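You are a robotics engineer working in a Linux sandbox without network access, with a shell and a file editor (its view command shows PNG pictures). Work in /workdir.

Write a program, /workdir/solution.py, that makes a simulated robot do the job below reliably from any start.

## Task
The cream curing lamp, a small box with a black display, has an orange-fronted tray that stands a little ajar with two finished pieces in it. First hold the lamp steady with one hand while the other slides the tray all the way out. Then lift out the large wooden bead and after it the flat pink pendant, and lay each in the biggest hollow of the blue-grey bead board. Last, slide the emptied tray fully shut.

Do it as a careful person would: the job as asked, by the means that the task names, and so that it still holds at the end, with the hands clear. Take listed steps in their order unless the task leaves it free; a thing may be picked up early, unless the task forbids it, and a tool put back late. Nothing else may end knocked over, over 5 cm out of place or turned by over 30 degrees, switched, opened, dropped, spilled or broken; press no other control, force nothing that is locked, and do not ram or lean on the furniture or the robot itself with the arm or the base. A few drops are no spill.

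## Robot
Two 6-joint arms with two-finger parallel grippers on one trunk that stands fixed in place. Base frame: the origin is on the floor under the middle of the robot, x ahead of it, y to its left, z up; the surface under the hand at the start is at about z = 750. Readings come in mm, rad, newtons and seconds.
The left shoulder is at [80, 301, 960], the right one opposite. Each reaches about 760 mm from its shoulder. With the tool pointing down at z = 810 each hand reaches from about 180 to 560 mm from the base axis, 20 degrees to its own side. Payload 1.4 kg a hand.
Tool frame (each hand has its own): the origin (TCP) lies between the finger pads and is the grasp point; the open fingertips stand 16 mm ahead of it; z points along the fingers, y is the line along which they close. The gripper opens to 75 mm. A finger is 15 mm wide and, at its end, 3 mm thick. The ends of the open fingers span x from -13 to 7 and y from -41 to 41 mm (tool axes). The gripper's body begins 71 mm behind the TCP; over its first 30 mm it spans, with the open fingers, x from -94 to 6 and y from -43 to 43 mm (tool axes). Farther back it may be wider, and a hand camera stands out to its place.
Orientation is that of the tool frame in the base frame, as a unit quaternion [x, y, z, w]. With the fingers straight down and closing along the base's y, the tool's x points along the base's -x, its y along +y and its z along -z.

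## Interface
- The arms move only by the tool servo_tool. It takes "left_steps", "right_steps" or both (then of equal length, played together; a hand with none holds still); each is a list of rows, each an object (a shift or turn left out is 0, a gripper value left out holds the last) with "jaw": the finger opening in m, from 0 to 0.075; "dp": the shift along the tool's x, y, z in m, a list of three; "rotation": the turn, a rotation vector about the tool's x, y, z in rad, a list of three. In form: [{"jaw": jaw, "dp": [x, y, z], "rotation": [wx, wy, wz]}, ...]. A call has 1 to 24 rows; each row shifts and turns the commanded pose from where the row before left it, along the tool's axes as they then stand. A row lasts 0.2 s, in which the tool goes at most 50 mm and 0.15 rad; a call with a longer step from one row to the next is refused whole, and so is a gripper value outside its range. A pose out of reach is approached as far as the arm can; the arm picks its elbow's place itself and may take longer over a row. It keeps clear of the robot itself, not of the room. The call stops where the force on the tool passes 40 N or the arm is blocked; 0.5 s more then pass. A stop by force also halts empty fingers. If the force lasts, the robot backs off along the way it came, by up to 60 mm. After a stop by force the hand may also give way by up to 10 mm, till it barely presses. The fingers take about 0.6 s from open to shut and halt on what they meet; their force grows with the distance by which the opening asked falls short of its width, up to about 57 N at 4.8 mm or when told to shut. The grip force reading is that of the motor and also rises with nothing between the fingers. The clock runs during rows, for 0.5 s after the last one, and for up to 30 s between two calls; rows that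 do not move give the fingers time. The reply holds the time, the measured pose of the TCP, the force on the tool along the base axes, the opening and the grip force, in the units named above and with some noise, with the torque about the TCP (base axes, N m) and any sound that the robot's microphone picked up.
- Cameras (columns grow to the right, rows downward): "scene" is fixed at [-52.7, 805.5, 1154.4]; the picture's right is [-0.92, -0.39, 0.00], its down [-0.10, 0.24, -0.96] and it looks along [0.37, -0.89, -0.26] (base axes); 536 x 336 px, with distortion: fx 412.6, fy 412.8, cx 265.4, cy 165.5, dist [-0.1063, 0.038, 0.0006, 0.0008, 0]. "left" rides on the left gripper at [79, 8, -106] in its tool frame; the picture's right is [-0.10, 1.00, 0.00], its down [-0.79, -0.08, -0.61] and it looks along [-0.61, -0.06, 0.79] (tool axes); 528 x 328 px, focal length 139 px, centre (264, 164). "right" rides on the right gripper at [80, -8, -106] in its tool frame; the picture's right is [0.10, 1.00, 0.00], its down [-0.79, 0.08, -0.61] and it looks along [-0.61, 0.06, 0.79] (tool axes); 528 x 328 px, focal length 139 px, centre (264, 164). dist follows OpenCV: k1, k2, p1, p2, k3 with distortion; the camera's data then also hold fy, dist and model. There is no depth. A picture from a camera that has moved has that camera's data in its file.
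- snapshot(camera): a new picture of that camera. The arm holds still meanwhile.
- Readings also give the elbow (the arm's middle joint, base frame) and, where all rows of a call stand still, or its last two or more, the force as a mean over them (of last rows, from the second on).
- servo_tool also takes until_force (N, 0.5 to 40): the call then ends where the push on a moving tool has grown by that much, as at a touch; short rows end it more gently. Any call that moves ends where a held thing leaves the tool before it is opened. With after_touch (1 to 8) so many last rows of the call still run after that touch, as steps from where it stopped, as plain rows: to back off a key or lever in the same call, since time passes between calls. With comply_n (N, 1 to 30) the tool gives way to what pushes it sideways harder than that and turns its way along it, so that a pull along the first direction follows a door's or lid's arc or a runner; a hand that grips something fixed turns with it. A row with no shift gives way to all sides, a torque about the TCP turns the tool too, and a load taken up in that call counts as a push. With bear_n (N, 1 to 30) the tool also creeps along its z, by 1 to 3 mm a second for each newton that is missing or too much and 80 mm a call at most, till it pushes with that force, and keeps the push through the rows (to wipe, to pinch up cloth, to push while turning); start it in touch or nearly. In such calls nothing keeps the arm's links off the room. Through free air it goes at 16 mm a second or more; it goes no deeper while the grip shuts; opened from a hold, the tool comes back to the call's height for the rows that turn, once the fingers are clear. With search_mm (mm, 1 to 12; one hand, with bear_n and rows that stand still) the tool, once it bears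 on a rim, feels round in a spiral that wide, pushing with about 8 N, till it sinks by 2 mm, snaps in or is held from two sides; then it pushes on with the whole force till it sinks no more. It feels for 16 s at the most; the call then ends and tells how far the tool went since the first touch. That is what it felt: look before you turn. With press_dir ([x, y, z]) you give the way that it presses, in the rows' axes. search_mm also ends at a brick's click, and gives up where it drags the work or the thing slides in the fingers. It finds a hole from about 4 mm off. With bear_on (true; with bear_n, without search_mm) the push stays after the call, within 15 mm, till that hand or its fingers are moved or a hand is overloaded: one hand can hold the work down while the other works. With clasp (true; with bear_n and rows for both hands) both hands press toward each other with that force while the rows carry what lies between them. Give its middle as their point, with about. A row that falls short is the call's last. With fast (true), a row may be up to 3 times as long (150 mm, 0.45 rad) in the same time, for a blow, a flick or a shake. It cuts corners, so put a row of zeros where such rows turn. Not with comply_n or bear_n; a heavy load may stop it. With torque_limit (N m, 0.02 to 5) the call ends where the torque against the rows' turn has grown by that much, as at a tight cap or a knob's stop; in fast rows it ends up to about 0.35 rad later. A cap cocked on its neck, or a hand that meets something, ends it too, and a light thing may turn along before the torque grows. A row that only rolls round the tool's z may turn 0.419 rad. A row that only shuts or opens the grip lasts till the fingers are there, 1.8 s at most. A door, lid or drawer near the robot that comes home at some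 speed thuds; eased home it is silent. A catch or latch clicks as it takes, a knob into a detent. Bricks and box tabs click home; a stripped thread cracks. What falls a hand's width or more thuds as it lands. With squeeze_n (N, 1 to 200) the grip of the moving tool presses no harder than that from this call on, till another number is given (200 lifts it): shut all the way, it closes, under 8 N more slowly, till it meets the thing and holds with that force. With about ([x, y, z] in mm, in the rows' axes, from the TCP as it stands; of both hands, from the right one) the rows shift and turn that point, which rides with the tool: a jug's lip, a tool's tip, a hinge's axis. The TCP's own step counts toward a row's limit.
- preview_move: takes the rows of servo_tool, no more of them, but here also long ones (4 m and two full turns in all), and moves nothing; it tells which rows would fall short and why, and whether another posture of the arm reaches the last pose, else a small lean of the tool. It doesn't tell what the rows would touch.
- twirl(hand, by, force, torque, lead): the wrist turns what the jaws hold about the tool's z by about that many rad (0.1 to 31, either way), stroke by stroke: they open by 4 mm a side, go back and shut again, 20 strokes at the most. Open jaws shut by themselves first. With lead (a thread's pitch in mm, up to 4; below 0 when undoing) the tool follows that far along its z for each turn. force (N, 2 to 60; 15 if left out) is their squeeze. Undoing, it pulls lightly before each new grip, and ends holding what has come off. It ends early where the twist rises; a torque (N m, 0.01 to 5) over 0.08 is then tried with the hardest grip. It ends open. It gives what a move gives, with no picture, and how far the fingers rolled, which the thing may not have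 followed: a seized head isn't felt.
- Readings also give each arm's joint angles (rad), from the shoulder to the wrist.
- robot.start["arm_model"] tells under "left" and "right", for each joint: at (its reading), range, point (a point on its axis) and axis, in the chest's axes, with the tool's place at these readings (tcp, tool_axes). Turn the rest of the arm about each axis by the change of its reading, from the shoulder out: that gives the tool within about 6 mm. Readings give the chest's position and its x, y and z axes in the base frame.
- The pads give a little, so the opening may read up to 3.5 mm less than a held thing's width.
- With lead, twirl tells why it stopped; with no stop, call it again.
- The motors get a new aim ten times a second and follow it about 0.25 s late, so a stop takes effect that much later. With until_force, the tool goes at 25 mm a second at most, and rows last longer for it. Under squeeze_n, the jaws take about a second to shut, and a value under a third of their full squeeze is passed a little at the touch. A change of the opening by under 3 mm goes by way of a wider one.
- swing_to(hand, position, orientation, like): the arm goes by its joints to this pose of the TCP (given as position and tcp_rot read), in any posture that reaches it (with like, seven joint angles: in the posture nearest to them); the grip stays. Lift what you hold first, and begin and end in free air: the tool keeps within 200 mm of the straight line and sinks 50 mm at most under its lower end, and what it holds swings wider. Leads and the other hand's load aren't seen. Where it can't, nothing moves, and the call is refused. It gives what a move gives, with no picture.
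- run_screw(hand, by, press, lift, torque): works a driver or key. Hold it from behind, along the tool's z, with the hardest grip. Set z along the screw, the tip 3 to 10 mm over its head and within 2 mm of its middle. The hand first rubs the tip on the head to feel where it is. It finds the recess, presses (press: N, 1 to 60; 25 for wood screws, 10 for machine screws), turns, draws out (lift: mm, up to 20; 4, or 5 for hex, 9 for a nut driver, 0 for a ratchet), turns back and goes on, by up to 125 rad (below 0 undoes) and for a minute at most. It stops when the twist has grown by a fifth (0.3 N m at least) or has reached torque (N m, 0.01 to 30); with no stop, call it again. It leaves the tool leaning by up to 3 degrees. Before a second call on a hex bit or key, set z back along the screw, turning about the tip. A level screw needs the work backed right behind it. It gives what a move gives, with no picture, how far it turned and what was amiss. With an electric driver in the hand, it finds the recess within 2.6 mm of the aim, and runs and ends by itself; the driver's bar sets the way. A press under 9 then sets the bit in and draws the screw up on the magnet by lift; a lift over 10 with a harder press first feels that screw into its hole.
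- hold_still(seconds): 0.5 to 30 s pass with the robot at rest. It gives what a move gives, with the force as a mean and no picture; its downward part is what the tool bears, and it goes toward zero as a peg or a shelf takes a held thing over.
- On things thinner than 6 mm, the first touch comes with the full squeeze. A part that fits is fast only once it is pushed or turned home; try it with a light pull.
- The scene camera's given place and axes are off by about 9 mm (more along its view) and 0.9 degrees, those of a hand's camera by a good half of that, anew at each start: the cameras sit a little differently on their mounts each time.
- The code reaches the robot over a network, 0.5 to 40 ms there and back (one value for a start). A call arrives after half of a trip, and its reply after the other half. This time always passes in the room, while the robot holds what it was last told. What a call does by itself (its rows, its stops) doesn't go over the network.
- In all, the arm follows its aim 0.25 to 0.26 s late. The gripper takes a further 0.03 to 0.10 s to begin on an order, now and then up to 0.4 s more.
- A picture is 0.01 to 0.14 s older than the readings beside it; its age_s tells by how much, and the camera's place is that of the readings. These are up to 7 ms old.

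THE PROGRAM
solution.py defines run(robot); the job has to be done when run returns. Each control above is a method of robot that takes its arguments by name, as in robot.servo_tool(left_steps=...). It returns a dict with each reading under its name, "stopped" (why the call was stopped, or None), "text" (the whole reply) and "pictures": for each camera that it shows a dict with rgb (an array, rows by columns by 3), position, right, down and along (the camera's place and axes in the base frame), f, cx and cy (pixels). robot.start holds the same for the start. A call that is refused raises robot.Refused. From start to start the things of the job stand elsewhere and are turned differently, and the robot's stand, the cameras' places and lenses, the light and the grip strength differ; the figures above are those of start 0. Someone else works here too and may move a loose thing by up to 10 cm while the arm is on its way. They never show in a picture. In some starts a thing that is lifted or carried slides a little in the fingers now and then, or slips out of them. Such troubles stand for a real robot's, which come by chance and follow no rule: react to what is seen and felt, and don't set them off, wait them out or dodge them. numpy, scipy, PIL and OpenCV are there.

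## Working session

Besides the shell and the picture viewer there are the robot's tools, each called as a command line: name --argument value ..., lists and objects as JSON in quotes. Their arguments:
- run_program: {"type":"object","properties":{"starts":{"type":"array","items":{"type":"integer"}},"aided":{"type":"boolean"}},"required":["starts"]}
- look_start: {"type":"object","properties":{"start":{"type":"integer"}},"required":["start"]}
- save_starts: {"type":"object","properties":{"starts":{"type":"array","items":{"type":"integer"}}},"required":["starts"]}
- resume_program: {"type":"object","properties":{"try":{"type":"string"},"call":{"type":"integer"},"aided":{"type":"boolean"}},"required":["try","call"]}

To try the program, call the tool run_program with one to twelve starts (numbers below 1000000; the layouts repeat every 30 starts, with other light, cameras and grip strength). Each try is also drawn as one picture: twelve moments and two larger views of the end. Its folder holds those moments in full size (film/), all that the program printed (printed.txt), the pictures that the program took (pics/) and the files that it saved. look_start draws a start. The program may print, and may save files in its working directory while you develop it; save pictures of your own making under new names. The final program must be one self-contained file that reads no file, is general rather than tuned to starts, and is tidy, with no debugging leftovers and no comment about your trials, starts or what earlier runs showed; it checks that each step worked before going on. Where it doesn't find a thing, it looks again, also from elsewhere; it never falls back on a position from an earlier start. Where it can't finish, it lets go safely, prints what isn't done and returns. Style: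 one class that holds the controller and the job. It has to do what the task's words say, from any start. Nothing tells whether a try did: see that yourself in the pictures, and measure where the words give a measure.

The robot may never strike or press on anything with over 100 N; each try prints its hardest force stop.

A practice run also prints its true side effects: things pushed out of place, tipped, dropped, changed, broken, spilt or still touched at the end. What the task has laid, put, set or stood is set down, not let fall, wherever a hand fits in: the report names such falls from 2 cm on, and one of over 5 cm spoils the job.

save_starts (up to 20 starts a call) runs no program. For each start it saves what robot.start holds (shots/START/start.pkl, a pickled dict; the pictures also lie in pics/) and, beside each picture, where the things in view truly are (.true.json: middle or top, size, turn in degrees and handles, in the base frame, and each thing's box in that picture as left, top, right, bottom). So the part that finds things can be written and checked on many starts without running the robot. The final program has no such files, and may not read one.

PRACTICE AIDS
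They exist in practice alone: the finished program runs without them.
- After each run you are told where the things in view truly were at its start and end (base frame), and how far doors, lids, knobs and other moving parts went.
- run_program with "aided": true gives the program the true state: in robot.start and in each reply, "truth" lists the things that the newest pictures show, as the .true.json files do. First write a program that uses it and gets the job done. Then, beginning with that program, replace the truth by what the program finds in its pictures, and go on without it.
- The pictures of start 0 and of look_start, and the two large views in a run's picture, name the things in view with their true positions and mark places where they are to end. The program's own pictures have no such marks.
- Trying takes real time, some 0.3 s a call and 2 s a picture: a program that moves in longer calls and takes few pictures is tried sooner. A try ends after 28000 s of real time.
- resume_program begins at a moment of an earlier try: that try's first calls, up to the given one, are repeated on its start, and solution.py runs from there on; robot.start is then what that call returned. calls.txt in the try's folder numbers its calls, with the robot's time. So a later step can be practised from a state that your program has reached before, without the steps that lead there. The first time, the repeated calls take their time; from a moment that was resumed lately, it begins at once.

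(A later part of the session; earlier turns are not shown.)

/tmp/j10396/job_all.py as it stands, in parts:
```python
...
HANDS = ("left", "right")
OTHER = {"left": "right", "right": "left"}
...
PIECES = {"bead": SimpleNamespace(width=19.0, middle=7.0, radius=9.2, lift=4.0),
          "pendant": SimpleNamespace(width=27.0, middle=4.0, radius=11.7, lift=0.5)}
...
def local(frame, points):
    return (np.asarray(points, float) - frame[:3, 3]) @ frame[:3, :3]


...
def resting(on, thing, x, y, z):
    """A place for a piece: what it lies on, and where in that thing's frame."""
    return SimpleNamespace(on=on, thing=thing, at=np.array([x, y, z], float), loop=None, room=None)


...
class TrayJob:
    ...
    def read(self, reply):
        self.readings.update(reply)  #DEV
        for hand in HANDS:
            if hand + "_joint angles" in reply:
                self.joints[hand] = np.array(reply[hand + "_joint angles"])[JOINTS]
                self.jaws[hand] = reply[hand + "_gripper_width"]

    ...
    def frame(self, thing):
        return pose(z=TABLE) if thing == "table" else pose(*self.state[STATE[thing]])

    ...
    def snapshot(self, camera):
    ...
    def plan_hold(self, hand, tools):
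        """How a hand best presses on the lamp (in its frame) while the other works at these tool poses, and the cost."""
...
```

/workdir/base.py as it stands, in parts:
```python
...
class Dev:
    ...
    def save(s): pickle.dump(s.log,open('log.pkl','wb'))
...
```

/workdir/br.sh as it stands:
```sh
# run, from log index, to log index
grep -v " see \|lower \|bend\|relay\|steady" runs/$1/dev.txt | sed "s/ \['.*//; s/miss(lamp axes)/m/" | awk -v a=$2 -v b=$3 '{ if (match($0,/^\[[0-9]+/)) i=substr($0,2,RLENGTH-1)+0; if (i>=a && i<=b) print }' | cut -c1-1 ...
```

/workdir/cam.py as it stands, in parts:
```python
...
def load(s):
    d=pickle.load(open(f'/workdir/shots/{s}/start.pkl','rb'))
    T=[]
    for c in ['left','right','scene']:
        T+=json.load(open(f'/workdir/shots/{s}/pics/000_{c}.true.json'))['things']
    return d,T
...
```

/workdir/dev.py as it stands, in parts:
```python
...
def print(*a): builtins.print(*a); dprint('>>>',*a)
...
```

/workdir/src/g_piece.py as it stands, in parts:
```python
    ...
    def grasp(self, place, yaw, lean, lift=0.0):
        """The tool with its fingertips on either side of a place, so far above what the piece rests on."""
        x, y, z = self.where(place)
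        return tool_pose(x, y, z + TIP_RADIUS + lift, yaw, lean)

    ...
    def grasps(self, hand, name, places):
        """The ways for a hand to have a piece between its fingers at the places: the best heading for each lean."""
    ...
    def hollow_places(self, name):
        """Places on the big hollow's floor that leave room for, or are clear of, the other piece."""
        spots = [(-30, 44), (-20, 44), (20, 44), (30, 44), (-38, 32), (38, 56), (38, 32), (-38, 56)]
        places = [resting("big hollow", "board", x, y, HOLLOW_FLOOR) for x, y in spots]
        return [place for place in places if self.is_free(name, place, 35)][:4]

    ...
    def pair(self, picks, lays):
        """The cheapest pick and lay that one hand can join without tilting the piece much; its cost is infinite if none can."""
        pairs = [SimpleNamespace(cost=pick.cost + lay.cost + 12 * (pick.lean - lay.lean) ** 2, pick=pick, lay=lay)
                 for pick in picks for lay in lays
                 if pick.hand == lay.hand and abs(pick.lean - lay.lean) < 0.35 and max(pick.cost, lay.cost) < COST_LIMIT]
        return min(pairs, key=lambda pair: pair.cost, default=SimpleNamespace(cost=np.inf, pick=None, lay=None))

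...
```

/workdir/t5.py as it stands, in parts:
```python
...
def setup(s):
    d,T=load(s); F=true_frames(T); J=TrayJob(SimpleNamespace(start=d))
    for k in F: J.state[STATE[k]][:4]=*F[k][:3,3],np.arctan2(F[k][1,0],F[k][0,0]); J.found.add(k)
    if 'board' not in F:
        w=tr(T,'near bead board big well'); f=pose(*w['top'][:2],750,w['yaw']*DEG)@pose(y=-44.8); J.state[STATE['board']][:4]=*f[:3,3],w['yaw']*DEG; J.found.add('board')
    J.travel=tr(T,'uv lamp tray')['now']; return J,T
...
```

View /tmp/m.png

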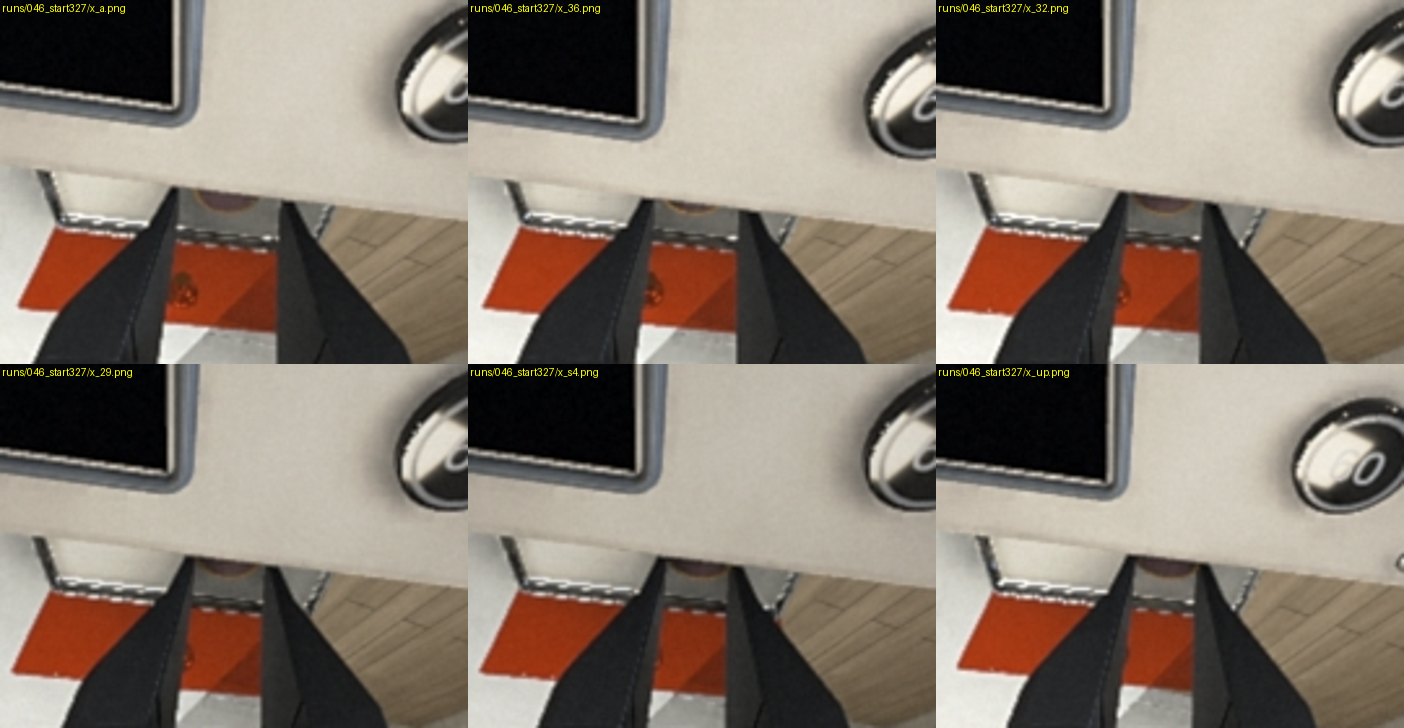

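```bash
cd /workdir && python3 - <<'EOF'
import pickle,numpy as np
np.set_printoptions(suppress=True,precision=2,linewidth=200)
for run,rng in (('045_start327',range(84,97)),('045_start327',range(141,156)),('045_start323',range(78,90)),('045_start323',range(134,146))):
  L=pickle.load(open(f'runs/{run}/log.pkl','rb'))
  print(run)
  for i in rng:
    n,k,r=L[i]
    if n in('note','state','piece'): print(i,n,k if n=='note' else ''); continue
    if 'right_position' not in r: continue
    print(i,n,{a:(len(b) if isinstance(b,list) else b) for a,b in k.items()},r['time_s'],np.array(r['right_position']),r['right_gripper_width'],r['right_contact_force'],np.array(r['right_joint angles'])[[0,1,3,4,5,6]]*180/np.pi)
EOF
cat src/d_est.py | sed -n 1,120p
```

```text
045_start327
84 piece 
85 servo_tool {'right_steps': 4} 122.0 [384.7  62.1 802.7] 34.7 [-4.1, -4.7, -0.7] [46.93 61.02 52.31 59.7  89.5  12.32]
86 servo_tool {'right_steps': 1} 122.7 [385.5  62.5 803.9] 34.7 [1.2, 0.9, -0.1] [46.7  61.02 52.02 59.87 89.32 12.61]
87 servo_tool {'right_steps': 3} 123.9 [385.3  63.2 796.4] 34.7 [-2.3, -2.5, 0.8] [46.93 61.48 52.6  58.61 89.5  12.49]
88 servo_tool {'right_steps': 7} 125.8 [387.1  63.4 789.3] 34.7 [-0.4, 0.5, 1.6] [46.7  61.99 53.4  57.12 89.5  12.38]
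89 note {'tag': 'lower', 'hand': 'right'}
91 servo_tool {'right_steps': 1} 126.7 [386.5  63.5 786.9] 34.7 [5.7, 6.9, -0.8] [46.81 61.88 54.09 56.38 89.5  12.38]
92 note {'tag': 'pick', 'hand': 'right'}
94 servo_tool {'right_steps': 1, 'squeeze_n': 12.0} 128.5 [386.3  62.9 786.2] 18.2 [-1.0, 0.3, 0.9] [46.81 61.99 54.2  56.38 89.5  12.32]
95 note {'tag': 'gripped', 'hand': 'right'}
045_start327
141 state 
142 piece 
143 servo_tool {'right_steps': 3} 180.1 [352.6 107.7 805.8] 47.3 [3.6, 5.6, 0.8] [53.92 57.58 57.93 51.28 86.97 -6.19]
144 servo_tool {'right_steps': 5} 182.3 [351.2 107.  790. ] 45.4 [-4.4, -4.2, 0.1] [53.92 58.61 59.7  48.82 86.8  -6.3 ]
145 servo_tool {'right_steps': 3} 183.5 [353.  108.3 787.8] 42.6 [-1.8, -2.7, 1.6] [53.92 58.9  59.7  48.13 87.09 -6.3 ]
146 note {'tag': 'lower', 'hand': 'right'}
148 servo_tool {'right_steps': 1} 184.2 [352.7 109.4 787.6] 42.6 [2.2, 2.6, 1.0] [53.97 58.9  59.7  47.9  87.09 -6.19]
149 note {'tag': 'pick', 'hand': 'right'}
151 servo_tool {'right_steps': 1, 'squeeze_n': 12.0} 186.2 [351.2 109.8 786.7] 25.5 [-2.3, -2.8, 0.1] [53.97 58.79 60.1  47.73 86.57 -6.3 ]
152 note {'tag': 'gripped', 'hand': 'right'}
154 servo_tool {'right_steps': 5} 187.8 [351.9 106.3 802.8] 25.5 [-3.5, -5.1, -1.4] [53.92 57.52 58.79 50.71 87.2  -6.19]
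155 servo_tool {'right_steps': 8} 189.9 [352.3 104.8 872.4] 25.5 [-1.2, -0.8, -2.9] [53.8  54.32 48.99 63.43 87.2  -6.42]
045_start323
78 state 
79 piece 
80 servo_tool {'right_steps': 5} 105.6 [382.5  16.4 808.1] 34.9 [-0.7, 0.4, 1.9] [ 50.02  47.21  77.81  50.48  91.27 -65.6 ]
81 servo_tool {'right_steps': 4} 107.0 [382.4  17.8 798.2] 34.9 [-0.5, -1.4, 3.2] [ 50.08  48.41  77.98  49.22  91.27 -65.6 ]
82 servo_tool {'right_steps': 6} 108.7 [382.5  17.2 790.9] 34.9 [-4.0, -4.6, 1.4] [ 50.08  49.1   78.5   48.13  91.27 -65.6 ]
83 note {'tag': 'lower', 'hand': 'right'}
85 servo_tool {'right_steps': 1} 109.5 [381.6  17.  791.3] 34.9 [-3.3, -3.2, -0.1] [ 50.08  48.99  78.38  48.3   91.27 -65.6 ]
86 note {'tag': 'pick', 'hand': 'right'}
88 servo_tool {'right_steps': 1, 'squeeze_n': 12.0} 111.4 [382.7  17.5 791.3] 17.9 [2.3, 1.9, 1.3] [ 50.08  48.99  78.5   48.01  91.39 -65.6 ]
89 note {'tag': 'gripped', 'hand': 'right'}
045_start323
134 piece 
135 servo_tool {'right_steps': 3} 157.6 [361.3  51.6 806.8] 43.2 [0.5, 0.3, 1.1] [48.87 50.19 71.39 48.47 93.28 18.51]
136 servo_tool {'right_steps': 5} 159.1 [361.5  50.8 794.6] 43.2 [0.5, 0.5, 1.4] [48.82 51.28 72.42 46.58 93.39 18.28]
137 servo_tool {'right_steps': 6} 160.8 [361.4  51.4 788.7] 43.2 [0.6, 0.6, 1.7] [48.87 51.68 72.99 45.38 93.39 18.28]
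138 note {'tag': 'lower', 'hand': 'right'}
140 servo_tool {'right_steps': 1} 161.7 [361.3  51.1 789.2] 43.2 [3.4, 3.1, -0.2] [48.87 51.68 72.99 45.49 93.39 18.28]
141 note {'tag': 'pick', 'hand': 'right'}
143 servo_tool {'right_steps': 1, 'squeeze_n': 12.0} 163.6 [361.9  51.5 788.3] 25.6 [1.5, 2.1, 0.4] [48.87 51.68 73.11 45.09 93.39 18.28]
144 note {'tag': 'gripped', 'hand': 'right'}


class TrayJob:
    """The two-arm controller and the job."""

    def __init__(self, robot):
        self.robot = robot
        self.readings = {}  #DEV
        self.joints, self.jaws = {}, {}
        self.read(robot.start)
        self.arms = {hand: arm_model(robot.start, hand) for hand in HANDS}
        self.rng = np.random.default_rng(0)
        self.state = np.zeros(42)
        self.covariance = np.zeros((42, 42))
        self.mounts = {}
        for camera, picture in robot.start["pictures"].items():
            spread = np.r_[6, 6, 10, [0.8 * DEG] * 3] if camera == "scene" else np.r_[4, 4, 7, [0.4 * DEG] * 3]
            self.covariance[STATE[camera], STATE[camera]] = np.diag(spread ** 2)
            self.mounts[camera] = camera_pose(picture)
        for hand, arm in self.arms.items():
            self.mounts[hand] = np.linalg.solve(forward(arm, self.joints[hand])[0], self.mounts[hand])
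            self.covariance[STATE[hand + " joints"], STATE[hand + " joints"]] = joint_errors(arm, self.joints[hand])
        self.found = set()
        self.travel = 0.0
        self.first_pictures = robot.start["pictures"]
        self.hints = {"lamp": [], "board": []}
        self.command = dict.fromkeys(HANDS)
        self.sides = {hand: np.zeros(6) for hand in HANDS}
        self.margin = 18.0
        self.slid_from = []
        self.jammed = False
        self.pieces = {}
        self.laid = set()
        self.failed_grasps = []
        self.held = None

    # ------------------------------------------------------------ readings

    def call(self, name, **arguments):
        reply = getattr(self.robot, name)(**arguments)
        self.read(reply)
        if reply.get("stopped"):
            # A stop sets the commanded poses of both hands anew.
            self.command = dict.fromkeys(HANDS)
        return reply

    def read(self, reply):
        self.readings.update(reply)  #DEV
        for hand in HANDS:
            if hand + "_joint angles" in reply:
                self.joints[hand] = np.array(reply[hand + "_joint angles"])[JOINTS]
                self.jaws[hand] = reply[hand + "_gripper_width"]

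    def offsets(self, hand):
        return self.state[STATE[hand + " joints"]]

    def angles(self, hand):
        """The true joint angles, as far as they are known."""
        return self.joints[hand] + self.offsets(hand)

    def tool(self, hand):
        return forward(self.arms[hand], self.angles(hand))[0]

    def frame(self, thing):
        return pose(z=TABLE) if thing == "table" else pose(*self.state[STATE[thing]])

    # ------------------------------------------------------------ seeing

    def eye(self, view, state=None):
        """The pose of the camera that took a view."""
        state = self.state if state is None else state
        mount = self.mounts[view.camera] @ pose(*state[STATE[view.camera]])
        if view.camera == "scene":
            return mount
        return forward(self.arms[view.camera], view.joints + state[STATE[view.camera + " joints"]])[0] @ mount

    def snapshot(self, camera):
        if camera in HANDS and self.joints[camera][2] < 1.5 * STRETCHED:
            self.call("hold_still", seconds=1.5)
        picture = self.call("snapshot", camera=camera)["pictures"][camera]
        if camera in HANDS:
            # The arm may have crept on since its last readings; the picture tells where to.
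            tool = camera_pose(picture) @ np.linalg.inv(self.mounts[camera])
            self.joints[camera] = inverse(self.arms[camera], tool, self.joints[camera])[0]
        return self.make_view(camera, picture)

    def make_view(self, camera, picture):
        """Prepare a picture: calibrate on the open fingers in it, and mask what the arms hide."""
        view = SimpleNamespace(camera=camera, picture=picture, channels=channels(picture["rgb"]),
                               joints=self.joints.get(camera))
        if camera in HANDS and self.jaws[camera] > 70:
            self.see_fingers(view)
        eye = self.eye(view)
        free = np.pad(np.ones(np.array(picture["rgb"].shape[:2]) - 6, np.float32), 3)
        rows, columns = np.indices(free.shape)
        rays = np.dstack([columns - picture["cx"], rows - picture["cy"], 0 * rows + picture["f"]])
        free[behind_box(carry(eye, 20 * rays), eye[:3, 3], BEAM + [[-10], [10]])] = 0.0
        for hand, arm in self.arms.items():
            for finger in finger_points(self.jaws[hand]):
                points = local(eye, carry(self.tool(hand), finger))
                if points[:, 2].min() > 15:
                    hull = cv2.convexHull(project(picture, points).round().astype(np.int32))
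                    cv2.fillConvexPoly(free, hull, 0.0)
                    cv2.polylines(free, [hull], True, 0.0, 4 if hand == camera else 10)
            for centre, radius in zip(local(eye, arm_spheres(arm, self.angles(hand))), ARM_RADII):
                if centre[2] > max(1.3 * radius, 0.4 * np.linalg.norm(centre)):
                    middle = project(picture, centre).round().astype(int).tolist()
                    cv2.circle(free, middle, round(radius * picture["f"] / centre[2]), 0.0, -1)
        view.free = free
        return view

    def see_fingers(self, view):
        """Correct a hand camera's mount by where the open fingers show."""
        def predict(state):
            return np.linalg.inv(self.mounts[view.camera] @ pose(*state[STATE[view.camera]]))

        frame, outline = predict(self.state), finger_outline(self.jaws[view.camera])
        if view.camera not in self.found:
            shifts = np.mgrid[-15:16:1.5, -15:16:1.5, -24:25:3].reshape(3, -1).T
            normals = edge_profiles(view, frame, "dark", outline[0][1], np.zeros(1))[1]
```

```bash
cd /workdir && cat offline.py; cat fake.py | head -60; cat t60.py | head -40; ls shots | tr '\n' ' '; cat ed.py
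```

```text
import sys,pickle,glob,os,time,json
import numpy as np, cv2
from types import SimpleNamespace
from mont import mont
np.set_printoptions(suppress=True,precision=1,linewidth=220)
src=''.join(open(f).read() for f in sorted(glob.glob('/workdir/src/[a-y]_*.py')))
os.makedirs(f'/tmp/j{os.getpid()}',exist_ok=True); open(f'/tmp/j{os.getpid()}/job_all.py','w').write(src); sys.path.insert(0,f'/tmp/j{os.getpid()}')
from job_all import *
import job_all
def tr(T,n): return [t for t in T if t['name']==n][0]
def true_frames(T):
    out={}
    for k,n in(('lamp','uv resin lamp'),('board','near bead board')):
        t=[t for t in T if t['name']==n]
        if t: out[k]=pose(*t[0]['centre'][:2],750,t[0]['yaw']*DEG)
    return out
def err(J,k,F):
    v=J.state[STATE[k]]; return np.r_[v[:3]-F[k][:3,3],wrap(v[3]-np.arctan2(F[k][1,0],F[k][0,0]))/DEG,v[4:]/DEG]
def draw(view,fits,s=2):
    im=view.picture['rgb'].copy(); im[view.free<.5]=(im[view.free<.5]*.6+[60,0,0]).astype(np.uint8)
    im=cv2.resize(im,None,fx=s,fy=s,interpolation=cv2.INTER_CUBIC)
    for thing,f in fits:
        eye=local(f.frame,(0,0,0)); O=[o for _,o,_ in (lamp_outline if thing=='lamp' else board_outline)(eye,True)]
        if f.travel is not None: O.append(panel_outline(eye,f.travel))
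        for x in (project(view.picture,carry(f.frame,np.vstack(O)[:,:3]))+.5)*s:
            if abs(x).max()<5000: cv2.circle(im,(int(x[0]),int(x[1])),1,(0,255,0),-1)
    return im
def replay(run):
    log=pickle.load(open(f'/workdir/runs/{run}/log.pkl','rb'))
    J=TrayJob(SimpleNamespace(start=log[0][2]))
    for i,(n,k,r) in enumerate(log):
        J.read(r)
        for c,p in r.get('pictures',{}).items(): yield J,i,J.make_view(c,p),r
def entries(run):
    """yield J,i,kind,args,reply,last view with the logged filter state"""
    log=pickle.load(open(f'/workdir/runs/{run}/log.pkl','rb'))
    J=TrayJob(SimpleNamespace(start=log[0][2])); last=None; J.truth=[]
    for i,(n,k,r) in enumerate(log):
        if n in('state','note','piece'):
            J.state=r['state'].copy(); J.travel=r['travel']; J.covariance=r['cov'].copy(); J.found=set(r['found'])
        else:
            J.read(r)
            for c,p in r.get('pictures',{}).items():
                st=J.state.copy(),J.covariance.copy(); last=J.make_view(c,p); J.state,J.covariance=st; J.truth=r.get('truth',[])
        yield J,i,n,k,r,last
"""kinematic dry run of the whole job with the true places"""
from offline import *
from t5 import setup
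class Fake(TrayJob):
    def say(s,*a): s.said.append(a)
    def call(s,name,**k):
        s.calls+=1
        for h in HANDS:
            for w in k.get(h+'_steps',[]):
                if 'jaw' in w: s.jaws[h]=max(w['jaw']*1000,PIECES[s.cur].width-1.5 if 'squeeze_n' in k else 0)
                if 'dp' in w:
                    s.cmd[h]=s.cmd.get(h,forward(s.arms[h],s.joints[h])[0])@from_twist(np.r_[np.array(w['dp'])*1000,w['rotation']])
                    s.joints[h]=inverse(s.arms[h],s.cmd[h],s.joints[h])[0]; s.t+=.2
                    s.el=min(s.el,s.joints[h][2]); s.gap=min(s.gap,arm_gap(*(arm_spheres(s.arms[x],s.joints[x]) for x in HANDS))); s.fg=min(s.fg,s.frame_gap(h,s.joints[h]))
        s.t+=.6
        return {'stopped':None,'text':''}
    def snapshot(s,c): return SimpleNamespace(camera=c,joints=s.joints.get(c))
    def observe(s,view,thing,search=True):
        if view.camera in HANDS and thing=='lamp': s.blind.append(float(s.blindness(view.camera,s.tool(view.camera),carry(s.frame('lamp'),LAMP_MARKS))))
        return SimpleNamespace(sure=True,travel=s.travel)
    def see_piece(s,view,name,near,radius): return s.pieces.get(name)
    def aim_anew(s,name,pick): s.cur=name; return True
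    def hold_lamp(s,hand,hold):
        try: TrayJob.hold_lamp(s,hand,hold)
        except RuntimeError as e:
            if 'rest on' not in str(e): raise
            s.move(hand,s.frame('lamp')@hold)
        return True
    def find_things(s):
        s.inspect('board')
        for h in('right','left'): s.inspect('lamp',[h])
        return True
    def open_tray(s):
        r=TrayJob.open_tray(s)
        if r: s.pieces={'bead':resting('tray','lamp',-22,-117,14),'pendant':resting('tray','lamp',15,-115,14)}; s.pieces['pendant'].loop=np.pi/2
        return r
    def relay_places(s):
        P=[resting('table','table',x,y,0) for x,y in((360,-60),(430,-50),(420,0))]
        for p in P: p.room=lambda pts:np.full(pts.shape[:-1],70.)
        return P
    def table_room(s,*a): return lambda pts:np.full(pts.shape[:-1],70.)
job_all.joint_lags=lambda arm,q:(np.full(6,1e-5),np.zeros(6))
for st in map(int,sys.argv[1:]):
    J,T=setup(st); J.__class__=Fake; J.robot.Refused=KeyError; J.said=[]; J.calls=0; J.cmd={}; J.t=0; J.gap=J.fg=J.el=999; J.blind=[]; t=time.time()
    print(st,end=' '); J.run()
    print('   calls',J.calls,'t%.0f cpu%.0f gap %.0f frame %.0f elbow %.0f'%(J.t,time.time()-t,J.gap,J.fg,J.el/DEG),'|',*[' '.join('%.1f'%x if isinstance(x,float) else x[:5] for x in a if isinstance(x,(str,float)))+';' for a in J.said if a[0]!='bend' or a[3]>1.5],'blind',sum(b>.3 for b in J.blind),flush=True)
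import pickle,glob,numpy as np
from offline import *
rows=[]
for f in sorted(glob.glob('runs/0[23]*/log.pkl')):
    if f[5:8]<'028': continue
    log=pickle.load(open(f,'rb')); w={}
    for i,(n,k,r) in enumerate(log):
        for h in HANDS:
            if h+'_gripper_width' in r: w[h]=r[h+'_gripper_width'],r[h+'_contact_force'],r[h+'_position']
        if n=='note' and k['tag'] in('lay','pick'):
            g=carry(r['goal'],TIP); t=carry(r['tool'],TIP); z=g[2]-5-750
            on='table' if abs(z)<.01 else 'hollow' if z<9 else 'tray'
            wid=w[k['hand']][0]
            name=('bead' if wid<22 else 'pendant') if k['tag']=='lay' else ('bead' if wid<39 else 'pendant')
            rows.append((k['tag'],on,name,t[2]-g[2],f[5:-8],k['hand']))
for tag in('pick','lay'):
    for on in('tray','table','hollow'):
        for name in PIECES:
            v=[x[3] for x in rows if x[:3]==(tag,on,name)]
            if v: print(tag,on,name,len(v),np.percentile(v,[0,10,50,90,100]))
print([ (x[4],x[5],round(x[3],1)) for x in rows if x[:3]==('lay','table','pendant')])
0 1 10 11 12 13 14 15 16 17 18 19 2 20 21 22 23 24 25 26 27 28 29 3 35 4 5 57 6 65 7 8 87 9 def sub(f,a,b):
    f='/workdir/src/'+f; s=open(f).read(); assert s.count(a)==1,(f,a,s.count(a)); open(f,'w').write(s.replace(a,b))
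def cut(f,a,b,new):
    f='/workdir/src/'+f; s=open(f).read(); i=s.index(a); j=s.index(b,i) if b else len(s); open(f,'w').write(s[:i]+new+s[j:])
```

```bash
cd /workdir && grep -H "steady\|carry" runs/03[3-5]*/dev.txt | sed 's/runs\///; s/\/dev.txt//; s/\[[0-9]* t[0-9]*\]//' | awk '{k=$1; sub(":","",k); $1=""; a[k]=a[k] " |" $0} END{for(k in a) print k, a[k]}' | sed 's/\[[^]]*\]//g' | sort | cut -c1-220
```

```text
033_start14  | carry right 2.2 1.1 0.3  | steady left 1.9  0.4 | carry right 2.7 0.7 0.6  | steady left 1.5  0.5 | steady left 1.9  0.4
033_start16  | carry right 6.5 5.8 0.6  | steady left 2.4  0.3 | carry right 2.8 2.4 0.5  | steady left 2.9  0.6 | steady right 9.6  0.6
033_start17  | carry right 1.1 0.9 0.4  | steady left 3.9  0.7 | carry right 1.1 0.8 0.3  | steady left 19.0  0.6 | steady right 0.4  0.2
033_start2  | carry right 1.1 0.9 0.3  | steady left 94.0  0.5 | carry right 1.2 0.9 0.3  | steady left 45.4  0.8 | steady right 0.4  0.2
033_start21  | carry right 7.5 6.9 0.6  | steady left 0.7  0.3 | carry right 2.8 1.0 0.4  | steady left 0.4  0.2 | steady left 0.4  0.2
033_start27  | carry right 0.7 0.5 0.3  | steady left 55.7  0.8 | carry right 1.3 0.8 0.2  | steady left 81.2  0.8 | steady right 0.4  0.2
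034_start100  | carry right 0.0 0.0 -0.0  | steady left 81.2  0.6 | carry right 4.1 3.4 0.6  | carry right 1.0 1.0 -0.0  | carry right 1.2 1.1 0.3  | steady left 4.1  0.3 | carry right 1.8 1.7 0.3 
034_start101  | carry right 1.0 0.9 0.2  | steady left 0.7  0.3 | carry right 0.1 0.0 0.1  | carry right 2.0 1.7 0.5  | steady left 0.6  0.2 | carry right 1.0 0.8 0.3  | carry right 2.1 1.9 0.3 
034_start104  | carry right 3.2 2.4 0.4  | steady left 1.2  0.3 | carry right 1.0 0.4 0.5  | carry right 3.3 0.9 0.4  | steady left 1.0  0.3 | carry right 6.6 4.6 0.6  | steady left 1.6  0.3
034_start106  | carry right 5.5 4.9 0.6  | steady left 2.8  0.3 | carry right 6.6 6.6 0.2  | carry right 2.4 2.0 0.5  | steady left 1.6  0.3 | carry right 0.0 0.0 -0.0 
034_start109  | carry right 1.2 0.8 0.5  | steady left 1.9  0.3 | carry left 9.0 8.4 0.5  | steady right 40.7  0.8
034_start120  | carry right 4.2 3.6 0.6  | steady left 1.4  0.3 | carry right 1.4 0.9 0.5  | carry right 6.5 5.8 0.4  | carry right 8.0 7.0 0.5  | carry right 6.6 6.0 0.5  | steady left 0.8  0.2 | carry right 8.2 7.3 0.5
035_start151  | carry left 4.6 4.0 0.1  | steady right 3.6  0.6 | carry right 0.3 0.2 0.2  | carry left 1.8 0.8 0.3  | steady right 1.4  0.4
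035_start153  | carry left 3.3 2.3 -0.0  | steady right 2.5  0.5 | carry right 0.7 0.5 0.4  | carry left 2.9 1.2 0.4  | steady right 0.4  0.2
035_start154  | carry right 0.1 0.0 0.1  | steady left 159.4  0.6 | carry right 0.9 0.6 0.2  | steady left 26.8  0.8
035_start156  | carry right 0.3 0.3 0.1  | steady left 0.3  0.2 | carry right 1.1 0.9 0.3  | steady left 0.5  0.2
035_start157  | carry left 0.8 0.3 0.1  | steady right 2.7  0.6 | carry right 0.5 0.3 0.4  | carry right 1.0 0.4 0.4  | carry left 2.9 0.8 0.3  | steady right 3.7  0.6 | carry left 3.2 1.1 0.3  | steady right 3.7  0.6 | 
035_start158  | carry right 6.1 6.0 0.2  | steady left 0.3  0.2 | carry right 1.8 1.7 0.3  | steady left 0.3  0.2
035_start159  | carry right 3.1 2.5 0.6  | steady left 0.6  0.3 | carry right 1.0 0.8 0.3  | steady left 0.5  0.3
035_start162  | carry left 0.6 0.2 0.2  | steady right 2.5  0.6 | carry right 0.3 0.1 0.3  | carry left 1.5 0.9 0.3  | steady right 2.7  0.6 | carry right 0.6 0.4 0.4 
035_start165  | carry right 2.1 1.9 0.3  | steady left 86.9  0.6 | carry right 1.0 0.8 0.3  | steady left 191.6  0.4 | carry right 1.4 1.2 0.3  | steady left 132.5  0.4
035_start168  | carry left 1.2 0.5 0.4  | steady right 17.3  0.8 | carry right 1.2 0.9 0.4  | steady left 2.3  0.5
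035_start173  | carry right 4.3 0.6 0.1  | steady left 19.0  0.6 | carry right 12.1 0.9 0.1  | steady left 23.5  0.6
035_start177  | carry right 0.6 0.5 0.2  | steady left 17.6  0.8 | carry right 1.3 0.8 0.2  | steady left 81.3  0.8
```

```bash
cd /workdir && sed -n 1,25p t5.py; cat > t61.py <<'EOF'
from offline import *
from t5 import setup
for st in map(int,sys.argv[1:]):
    J,T=setup(st); J.travel=95.
    J.pieces={'bead':resting('tray','lamp',-22,-117,14),'pendant':resting('tray','lamp',15,-115,14)}; J.pieces['pendant'].loop=np.pi/2
    plug=[t for t in T if t['name']=='uv resin lamp plug']
    out='%2d plug %-14s'%(st,local(J.frame('lamp'),plug[0]['centre'])[:2].round().astype(int) if plug else None)
    for name in PIECES:
        lays=[l for h in HANDS for l in J.grasps(h,name,J.hollow_places(name))]
        out+=' | '+name[0]
        for h in HANDS:
            picks=J.grasps(h,name,[J.pieces[name]])
            d=J.pair(picks,lays); p=d.pick or min(picks,key=lambda p:p.cost)
            hc=J.plan_hold(OTHER[h],J.grasp(p.place,p.yaw,p.lean)[None])[1] if p.cost<12 else np.inf
            out+='  %s dir %4.1f pick %4.1f hold %5.1f'%(h[0],d.cost,min(p.cost,99),hc)
        del J.pieces[name]
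    print(out,flush=True)
EOF
(python3 t61.py $(seq 0 14) > /tmp/a.txt &  python3 t61.py $(seq 15 29) > /tmp/b.txt; wait); cat /tmp/a.txt /tmp/b.txt
```

```text
from offline import *
from cam import load
np.set_printoptions(precision=2)
def setup(s):
    d,T=load(s); F=true_frames(T); J=TrayJob(SimpleNamespace(start=d))
    for k in F: J.state[STATE[k]][:4]=*F[k][:3,3],np.arctan2(F[k][1,0],F[k][0,0]); J.found.add(k)
    if 'board' not in F:
        w=tr(T,'near bead board big well'); f=pose(*w['top'][:2],750,w['yaw']*DEG)@pose(y=-44.8); J.state[STATE['board']][:4]=*f[:3,3],w['yaw']*DEG; J.found.add('board')
    J.travel=tr(T,'uv lamp tray')['now']; return J,T
if __name__=='__main__':
  for s in map(int,sys.argv[1:]):
    J,T=setup(s); t=time.time()
    try:
        p=J.plan_opening(); o='%.1f %s'%(p.cost,p.puller[0])
    except RuntimeError as e: o=str(e)
    J.travel=95; S=[]; J.say=lambda *a:S.append('%.1f'%a[1])
    try: J.plan_shutting()
    except RuntimeError as e: S.append(str(e))
    J.pieces={'bead':resting('tray','lamp',-22,-117,14),'pendant':resting('tray','lamp',15,-115,14)}; J.pieces['pendant'].loop=np.pi/2
    line=f'{s} open {o} shut {S}'
    for name in PIECES:
        picks=[p for h in HANDS for p in J.grasps(h,name,[J.pieces[name]])]; lays=[p for h in HANDS for p in J.grasps(h,name,J.hollow_places(name))]
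        d=J.pair(picks,lays)
        line+=f' | {name} '+' '.join('%.1f'%min(p.cost for p in L if p.hand==h) for L in (picks,lays) for h in HANDS)+(' => %s %.1f/%.1f %.1f/%.1f'%(d[0].hand[0],d[0].cost,d[0].lean,d[1].cost,d[1].lean) if d else ' RELAY')
        J.pieces[name]=(d[1] if d else min(lays,key=lambda l:l.cost)).place
 0 plug [-134   41]    | b  l dir  inf pick  0.4 hold   2.5  r dir  3.9 pick  3.3 hold   1.4 | p  l dir  inf pick  0.9 hold   3.6  r dir  5.7 pick  5.4 hold   0.9
 1 plug [-100   46]    | b  l dir  1.1 pick  0.5 hold   1.7  r dir  inf pick 14.3 hold   inf | p  l dir  1.8 pick  0.8 hold   1.3  r dir  inf pick 33.0 hold   inf
 2 plug [-10 127]      | b  l dir  inf pick  0.2 hold   0.6  r dir  0.7 pick  0.6 hold 106.6 | p  l dir  inf pick  0.9 hold   1.3  r dir  1.1 pick  0.9 hold  42.1
 3 plug [-100   52]    | b  l dir  0.8 pick  0.2 hold   0.5  r dir  inf pick 99.0 hold   inf | p  l dir  1.9 pick  1.2 hold   0.5  r dir  inf pick 94.7 hold   inf
 4 plug [-142  133]    | b  l dir  inf pick  0.3 hold   0.8  r dir  0.1 pick  0.0 hold 129.9 | p  l dir  inf pick  0.8 hold   1.4  r dir  1.1 pick  1.0 hold  23.2
 5 plug [ -60 -138]    | b  l dir  inf pick  0.7 hold   0.3  r dir  1.1 pick  0.9 hold   3.3 | p  l dir  inf pick  2.9 hold   0.9  r dir  1.1 pick  0.8 hold  17.7
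 6 plug [ 46 153]      | b  l dir  0.4 pick  0.2 hold 140.5  r dir  0.2 pick  0.2 hold   0.3 | p  l dir  1.1 pick  0.9 hold  88.5  r dir  1.1 pick  0.9 hold   0.5
 7 plug None           | b  l dir  inf pick  0.2 hold   3.0  r dir  inf pick 58.1 hold   inf | p  l dir  inf pick  0.8 hold   4.3  r dir  inf pick 27.3 hold   inf
 8 plug [99 99]        | b  l dir  0.9 pick  0.3 hold 121.7  r dir  0.3 pick  0.2 hold   0.2 | p  l dir  1.9 pick  0.9 hold  50.5  r dir  1.0 pick  0.9 hold   0.5
 9 plug [124 191]      | b  l dir  1.9 pick  1.5 hold 102.2  r dir  0.5 pick  0.5 hold   0.2 | p  l dir  1.3 pick  0.9 hold  57.9  r dir  1.0 pick  0.8 hold   0.5
10 plug [-83 175]      | b  l dir  inf pick  0.3 hold   2.2  r dir  0.0 pick  0.0 hold  45.0 | p  l dir  inf pick  0.8 hold   1.9  r dir  1.3 pick  1.3 hold   4.4
11 plug [111 144]      | b  l dir  3.6 pick  2.6 hold 120.1  r dir  1.0 pick  0.9 hold   0.3 | p  l dir  2.0 pick  0.9 hold 106.8  r dir  1.0 pick  0.8 hold   0.5
12 plug None           | b  l dir  inf pick  0.2 hold   2.1  r dir  inf pick 99.0 hold   inf | p  l dir  inf pick  0.9 hold   2.3  r dir  inf pick 76.9 hold   inf
13 plug [-85 106]      | b  l dir  inf pick  0.1 hold   0.3  r dir  inf pick 99.0 hold   inf | p  l dir  inf pick  0.9 hold   1.0  r dir  inf pick 99.0 hold   inf
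14 plug None           | b  l dir  inf pick  0.1 hold 146.3  r dir  2.9 pick  1.9 hold   2.2 | p  l dir  inf pick  1.0 hold 163.2  r dir  1.5 pick  0.9 hold   1.0
15 plug [-100   45]    | b  l dir  4.1 pick  0.2 hold   0.5  r dir  1.5 pick  1.2 hold 102.3 | p  l dir  4.5 pick  1.1 hold   0.3  r dir  1.0 pick  0.8 hold 194.1
16 plug None           | b  l dir  inf pick  0.2 hold  55.3  r dir  5.1 pick  4.5 hold   2.1 | p  l dir  inf pick  0.8 hold  42.4  r dir  2.4 pick  2.1 hold   2.7
17 plug [-89 100]      | b  l dir  inf pick  0.0 hold   0.2  r dir  0.9 pick  0.7 hold   4.9 | p  l dir  inf pick  1.1 hold   1.5  r dir  1.2 pick  0.9 hold  22.5
18 plug None           | b  l dir  1.2 pick  0.5 hold  17.0  r dir  3.8 pick  3.5 hold   1.8 | p  l dir  1.7 pick  1.0 hold  66.3  r dir  1.2 pick  0.9 hold   2.4
19 plug None           | b  l dir  2.2 pick  0.5 hold   5.1  r dir  1.5 pick  1.1 hold   2.1 | p  l dir  2.6 pick  1.0 hold   8.8  r dir  1.3 pick  1.0 hold   1.1
20 plug [-18 128]      | b  l dir  inf pick  0.0 hold   0.2  r dir  0.3 pick  0.3 hold  49.2 | p  l dir  inf pick  1.0 hold   0.5  r dir  0.9 pick  0.8 hold 108.9
21 plug [26 98]        | b  l dir  inf pick  0.3 hold 188.4  r dir  1.4 pick  0.4 hold   0.2 | p  l dir  inf pick  4.5 hold 149.0  r dir  2.0 pick  1.0 hold   0.3
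22 plug [-96  87]      | b  l dir  inf pick  0.0 hold   0.4  r dir  0.4 pick  0.4 hold   7.7 | p  l dir  inf pick  1.0 hold   1.0  r dir  0.8 pick  0.8 hold  16.8
23 plug [-64 123]      | b  l dir  inf pick  0.0 hold   0.4  r dir  0.8 pick  0.4 hold  14.1 | p  l dir  inf pick  1.0 hold   1.2  r dir  1.5 pick  0.8 hold  21.8
24 plug [-100   52]    | b  l dir  0.3 pick  0.2 hold   0.5  r dir  inf pick 44.8 hold   inf | p  l dir  1.2 pick  1.1 hold   0.4  r dir  inf pick 35.0 hold   inf
25 plug [ 21 110]      | b  l dir  inf pick  0.3 hold   2.6  r dir  4.8 pick  4.2 hold   4.1 | p  l dir  inf pick  0.8 hold   3.7  r dir  5.6 pick  5.2 hold   3.1
26 plug [112  90]      | b  l dir  0.7 pick  0.1 hold 101.1  r dir  0.3 pick  0.3 hold   0.3 | p  l dir  1.1 pick  0.9 hold  81.8  r dir  1.0 pick  0.8 hold   0.5
27 plug [-21 131]      | b  l dir  inf pick  0.0 hold   0.2  r dir  0.8 pick  0.6 hold  30.2 | p  l dir  inf pick  1.1 hold   0.4  r dir  1.0 pick  0.8 hold  92.6
28 plug None           | b  l dir  2.4 pick  1.2 hold   2.3  r dir  1.8 pick  1.4 hold   5.5 | p  l dir  2.6 pick  0.9 hold   4.0  r dir  3.3 pick  3.0 hold   4.6
29 plug [ 11 111]      | b  l dir  1.2 pick  0.4 hold 109.5  r dir  0.1 pick  0.1 hold   0.3 | p  l dir  2.0 pick  0.9 hold  46.7  r dir  1.0 pick  0.9 hold   0.5
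```

```bash
cd /workdir && sed -n 44,57p runs/044_start323/calls.txt; cat > solution.py <<'EOF'
import numpy as np
from PIL import Image
def show(robot,tag,cam='right'):
    r=robot.snapshot(camera=cam)
    Image.fromarray(r['pictures'][cam]['rgb']).save(f'x_{tag}.png')
    T=r['truth']+robot.snapshot(camera='scene')['truth']
    out={}
    for t in T:
        if t['name'] in ('uv resin lamp plug','uv resin lamp','uv resin lamp cord','large wooden bead'):
            out[t['name']]=(t['centre'],t['yaw'],t.get('tilt'),t.get('foot_top_z'))
    print('   ',tag,out)
def tell(r):
    print(r['time_s'],r['right_position'],r['right_gripper_width'],r['right_grasp_force'],r['right_contact_force'],r['stopped'])
def run(robot):
    tell(robot.start)
    show(robot,'a')
    tell(robot.servo_tool(right_steps=[{'jaw':0.0}],squeeze_n=12))
    show(robot,'s12')
EOF
```

```text
44 105.6 s servo_tool
45 105.6 s snapshot
46 106.0 s snapshot
47 108.1 s servo_tool
48 108.1 s snapshot
49 109.6 s servo_tool
50 110.4 s servo_tool
51 111.5 s servo_tool
52 113.2 s servo_tool
53 114.0 s servo_tool
54 115.9 s servo_tool
55 117.2 s servo_tool
56 119.4 s servo_tool
57 124.9 s servo_tool
```

resume_program --try "044_start323" --call 53 --aided true

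```text
start 323: the program crashed; ended at 114 s after 2 calls; force stops 0; side effects: none; picture: runs/047_start323/film.png
truly, at the start (base frame, mm): uv resin lamp middle [273.0, -35.0, 790.0], turned 118.0 degrees; uv lamp tray middle [310.0, -15.0, 768.0], slid to 20.0 (shut 0.0, open 95.0); large wooden bead middle [320.0, -35.0, 771.0], turned 118.0 degrees; near bead board big well top [218.0, -365.0, 754.0], turned -35.0 degrees; resin pendant middle [298.0, -5.0, 766.0], turned 118.0 degrees; uv lamp start key middle [280.0, 14.0, 829.0], slid to -0.0 (shut 0.0, open 2.0); uv resin lamp plug middle [194.0, -149.0, 771.0], turned -134.0 degrees; uv resin lamp cord middle [214.0, -148.0, 770.0]; clear elastic spool middle [263.0, -472.0, 770.0], turned -35.0 degrees; near bead board middle [192.0, -402.0, 757.0], turned -35.0 degrees; metal bangle middle [520.0, -152.0, 753.0], turned -135.0 degrees; cleaner start key middle [624.0, -260.0, 801.0], slid to -0.0 (shut 0.0, open 2.0); long steel tweezers middle [495.0, -566.0, 780.0], turned 2.0 degrees; pouch drawstring middle [176.0, -576.0, 753.0]; tweezer arm middle [494.0, -577.0, 780.0], turned to -0.0 degrees (shut 0.0, open 8.0); pine bead tray middle [484.0, -574.0, 763.0], turned -135.0 degrees
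truly, at the end (base frame, mm): uv resin lamp middle [273.0, -35.0, 790.0], turned 118.0 degrees; uv lamp tray middle [376.0, 20.0, 768.0], slid to 95.0 (shut 0.0, open 95.0); large wooden bead middle [386.0, 1.0, 771.0], turned 118.0 degrees; near bead board big well top [218.0, -365.0, 754.0], turned -35.0 degrees; resin pendant middle [364.0, 31.0, 766.0], turned 118.0 degrees; uv lamp start key middle [281.0, 14.0, 829.0], slid to -0.0 (shut 0.0, open 2.0); metal bangle middle [520.0, -152.0, 753.0], turned -135.0 degrees; resin pendant middle [578.0, -76.0, 752.0], turned -105.0 degrees; uv resin lamp cord middle [214.0, -148.0, 770.0]; resin pendant middle [610.0, -59.0, 752.0], turned -130.0 degrees; uv resin lamp plug middle [194.0, -149.0, 771.0], turned -134.0 degrees; cleaner start key middle [624.0, -260.0, 801.0], slid to -0.0 (shut 0.0, open 2.0); ring dish middle [792.0, -85.0, 762.0], turned -135.0 degrees; ultrasonic cleaner middle [701.0, -276.0, 802.0], turned -135.0 degrees; cleaner lid middle [713.0, -289.0, 858.0], turned to -0.0 degrees (shut 0.0, open 102.0)
truly, parts that move: uv lamp tray slides from 0 (shut) to 95 (open) mm: 20 at the start, 20 to 95 on the way, 95 at the end; uv lamp start key slides from 0 (shut) to 2 (open) mm: -0 at the start, -0 to -0 on the way, -0 at the end; cleaner start key slides from 0 (shut) to 2 (open) mm: -0 at the start, -0 to -0 on the way, -0 at the end; tweezer arm turns from 0 (shut) to 8 (open) degrees: -0 at the start, -0 to -0 on the way, -0 at the end; cleaner lid turns from 0 (shut) to 102 (open) degrees: -0 at the start, -0 to -0 on the way, -0 at the end; dial turns from 0 (shut) to 355 (open) degrees: 0 at the start, 0 to 0 on the way, 0 at the end
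114.0 [381.7, 19.6, 793.6] 34.9 0.1 [-0.1, 0.7, 1.2] None
Traceback (most recent call last):
  File "solution.py", line 16, in run
    show(robot,'a')
    ~~~~^^^^^^^^^^^
  File "solution.py", line 10, in show
    out[t['name']]=(t['centre'],t['yaw'],t.get('tilt'),t.get('foot_top_z'))
                                ~^^^^^^^
KeyError: 'yaw'
```

```bash
cd /workdir && sed -i "s/t\['yaw'\]/t.get('yaw')/" solution.py
```

```text
(no output)
```

resume_program --try "044_start323" --call 53 --aided true

```text
start 323: the program ran to its end; ended at 116 s after 5 calls; force stops 0; side effects: wood bead is still touched; picture: runs/048_start323/film.png
truly, at the start (base frame, mm): uv resin lamp middle [273.0, -35.0, 790.0], turned 118.0 degrees; uv lamp tray middle [310.0, -15.0, 768.0], slid to 20.0 (shut 0.0, open 95.0); large wooden bead middle [320.0, -35.0, 771.0], turned 118.0 degrees; near bead board big well top [218.0, -365.0, 754.0], turned -35.0 degrees; resin pendant middle [298.0, -5.0, 766.0], turned 118.0 degrees; uv lamp start key middle [280.0, 14.0, 829.0], slid to -0.0 (shut 0.0, open 2.0); uv resin lamp plug middle [194.0, -149.0, 771.0], turned -134.0 degrees; uv resin lamp cord middle [214.0, -148.0, 770.0]; clear elastic spool middle [263.0, -472.0, 770.0], turned -35.0 degrees; near bead board middle [192.0, -402.0, 757.0], turned -35.0 degrees; metal bangle middle [520.0, -152.0, 753.0], turned -135.0 degrees; cleaner start key middle [624.0, -260.0, 801.0], slid to -0.0 (shut 0.0, open 2.0); long steel tweezers middle [495.0, -566.0, 780.0], turned 2.0 degrees; pouch drawstring middle [176.0, -576.0, 753.0]; tweezer arm middle [494.0, -577.0, 780.0], turned to -0.0 degrees (shut 0.0, open 8.0); pine bead tray middle [484.0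, -574.0, 763.0], turned -135.0 degrees
truly, at the end (base frame, mm): uv resin lamp middle [273.0, -35.0, 790.0], turned 118.0 degrees; uv lamp tray middle [376.0, 20.0, 768.0], slid to 94.9 (shut 0.0, open 95.0); large wooden bead middle [386.0, 0.0, 771.0], turned 119.0 degrees; near bead board big well top [218.0, -365.0, 754.0], turned -35.0 degrees; resin pendant middle [364.0, 31.0, 766.0], turned 118.0 degrees; uv lamp start key middle [281.0, 14.0, 829.0], slid to -0.0 (shut 0.0, open 2.0); metal bangle middle [520.0, -152.0, 753.0], turned -135.0 degrees; resin pendant middle [578.0, -76.0, 752.0], turned -105.0 degrees; uv resin lamp cord middle [214.0, -148.0, 770.0]; resin pendant middle [610.0, -59.0, 752.0], turned -130.0 degrees; uv resin lamp plug middle [194.0, -149.0, 771.0], turned -134.0 degrees; cleaner start key middle [624.0, -260.0, 801.0], slid to -0.0 (shut 0.0, open 2.0); ring dish middle [792.0, -85.0, 762.0], turned -135.0 degrees; ultrasonic cleaner middle [701.0, -276.0, 802.0], turned -135.0 degrees; dial middle [799.0, 148.0, 798.0], turned to 0.0 degrees (shut 0.0, open 355.0); kitchen timer middle [799.0, 148.0, 767.0], turned -135.0 degrees
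truly, parts that move: uv lamp tray slides from 0 (shut) to 95 (open) mm: 20 at the start, 20 to 95 on the way, 94.9 at the end; uv lamp start key slides from 0 (shut) to 2 (open) mm: -0 at the start, -0 to -0 on the way, -0 at the end; cleaner start key slides from 0 (shut) to 2 (open) mm: -0 at the start, -0 to -0 on the way, -0 at the end; tweezer arm turns from 0 (shut) to 8 (open) degrees: -0 at the start, -0 to -0 on the way, -0 at the end; dial turns from 0 (shut) to 355 (open) degrees: 0 at the start, 0 to 0 on the way, 0 at the end; cleaner lid turns from 0 (shut) to 102 (open) degrees: -0 at the start, -0 to -0 on the way, -0 at the end
114.0 [381.7, 19.6, 793.6] 34.9 0.1 [-0.1, 0.7, 1.2] None
    a {'uv resin lamp': ([273.0, -35.0, 790.0], 118.0, 0, [750.0, 829.0]), 'large wooden bead': ([386.0, 1.0, 771.0], 118.0, 0, [764.0, 778.0]), 'uv resin lamp cord': ([214.0, -148.0, 770.0], None, None, None)}
116.1 [380.9, 19.3, 793.5] 17.9 12.5 [1.5, 1.6, -0.3] None
    s12 {'uv resin lamp': ([273.0, -35.0, 790.0], 118.0, 0, [750.0, 829.0]), 'large wooden bead': ([386.0, 0.0, 771.0], 119.0, 0, [764.0, 779.0]), 'uv resin lamp cord': ([214.0, -148.0, 770.0], None, None, None), 'uv resin lamp plug': ([194.0, -149.0, 771.0], -134.0, 1, [750.0, 793.0])}
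```

```bash
cd /workdir && python3 - <<'EOF'
s=open('solution.py').read()
i=s.index("    tell(robot.servo_tool(right_steps=[{'jaw':0.0}]")
open('solution.py','w').write(s[:i])
EOF
tail -4 solution.py
```

```text
    print(r['time_s'],r['right_position'],r['right_gripper_width'],r['right_grasp_force'],r['right_contact_force'],r['stopped'])
def run(robot):
    tell(robot.start)
    show(robot,'a')
```

resume_program --try "044_start323" --call 55 --aided true

```text
start 323: the program ran to its end; ended at 117 s after 2 calls; force stops 0; side effects: uv lamp plug tipped; wood bead is still touched; picture: runs/049_start323/film.png
truly, at the start (base frame, mm): uv resin lamp middle [273.0, -35.0, 790.0], turned 118.0 degrees; uv lamp tray middle [310.0, -15.0, 768.0], slid to 20.0 (shut 0.0, open 95.0); large wooden bead middle [320.0, -35.0, 771.0], turned 118.0 degrees; near bead board big well top [218.0, -365.0, 754.0], turned -35.0 degrees; resin pendant middle [298.0, -5.0, 766.0], turned 118.0 degrees; uv lamp start key middle [280.0, 14.0, 829.0], slid to -0.0 (shut 0.0, open 2.0); uv resin lamp plug middle [194.0, -149.0, 771.0], turned -134.0 degrees; uv resin lamp cord middle [214.0, -148.0, 770.0]; clear elastic spool middle [263.0, -472.0, 770.0], turned -35.0 degrees; near bead board middle [192.0, -402.0, 757.0], turned -35.0 degrees; metal bangle middle [520.0, -152.0, 753.0], turned -135.0 degrees; cleaner start key middle [624.0, -260.0, 801.0], slid to -0.0 (shut 0.0, open 2.0); long steel tweezers middle [495.0, -566.0, 780.0], turned 2.0 degrees; pouch drawstring middle [176.0, -576.0, 753.0]; tweezer arm middle [494.0, -577.0, 780.0], turned to -0.0 degrees (shut 0.0, open 8.0); pine bead tray middle [484.0, -574.0, 763.0],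 turned -135.0 degrees
truly, at the end (base frame, mm): uv resin lamp middle [273.0, -35.0, 790.0], turned 118.0 degrees; uv lamp tray middle [376.0, 20.0, 768.0], slid to 95.0 (shut 0.0, open 95.0); large wooden bead middle [387.0, 1.0, 782.0], turned 118.0 degrees; near bead board big well top [218.0, -365.0, 754.0], turned -35.0 degrees; resin pendant middle [364.0, 31.0, 766.0], turned 118.0 degrees; uv lamp start key middle [280.0, 14.0, 829.0], slid to -0.0 (shut 0.0, open 2.0); metal bangle middle [520.0, -152.0, 753.0], turned -135.0 degrees; resin pendant middle [578.0, -76.0, 752.0], turned -105.0 degrees; resin pendant middle [610.0, -59.0, 752.0], turned -130.0 degrees; uv resin lamp cord middle [208.0, -148.0, 763.0]; cleaner start key middle [624.0, -260.0, 801.0], slid to -0.0 (shut 0.0, open 2.0); ring dish middle [792.0, -85.0, 762.0], turned -135.0 degrees; ultrasonic cleaner middle [701.0, -276.0, 802.0], turned -135.0 degrees; dial middle [799.0, 148.0, 798.0], turned to 0.0 degrees (shut 0.0, open 355.0); kitchen timer middle [799.0, 148.0, 767.0], turned -135.0 degrees; cleaner lid middle [713.0, -289.0, 858.0], turned to -0.0 degrees (shut 0.0, open 102.0)
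truly, parts that move: uv lamp tray slides from 0 (shut) to 95 (open) mm: 20 at the start, 20 to 95 on the way, 95 at the end; uv lamp start key slides from 0 (shut) to 2 (open) mm: -0 at the start, -0 to -0 on the way, -0 at the end; cleaner start key slides from 0 (shut) to 2 (open) mm: -0 at the start, -0 to -0 on the way, -0 at the end; tweezer arm turns from 0 (shut) to 8 (open) degrees: -0 at the start, -0 to -0 on the way, -0 at the end; dial turns from 0 (shut) to 355 (open) degrees: 0 at the start, 0 to 0 on the way, 0 at the end; cleaner lid turns from 0 (shut) to 102 (open) degrees: -0 at the start, -0 to -0 on the way, -0 at the end
117.2 [382.6, 17.7, 805.7] 17.9 13.4 [0.4, 1.6, -1.8] None
    a {'uv resin lamp': ([273.0, -35.0, 790.0], 118.0, 0, [750.0, 829.0]), 'large wooden bead': ([387.0, 1.0, 782.0], 118.0, 0, [775.0, 790.0]), 'uv resin lamp cord': ([208.0, -148.0, 763.0], None, None, None)}
```

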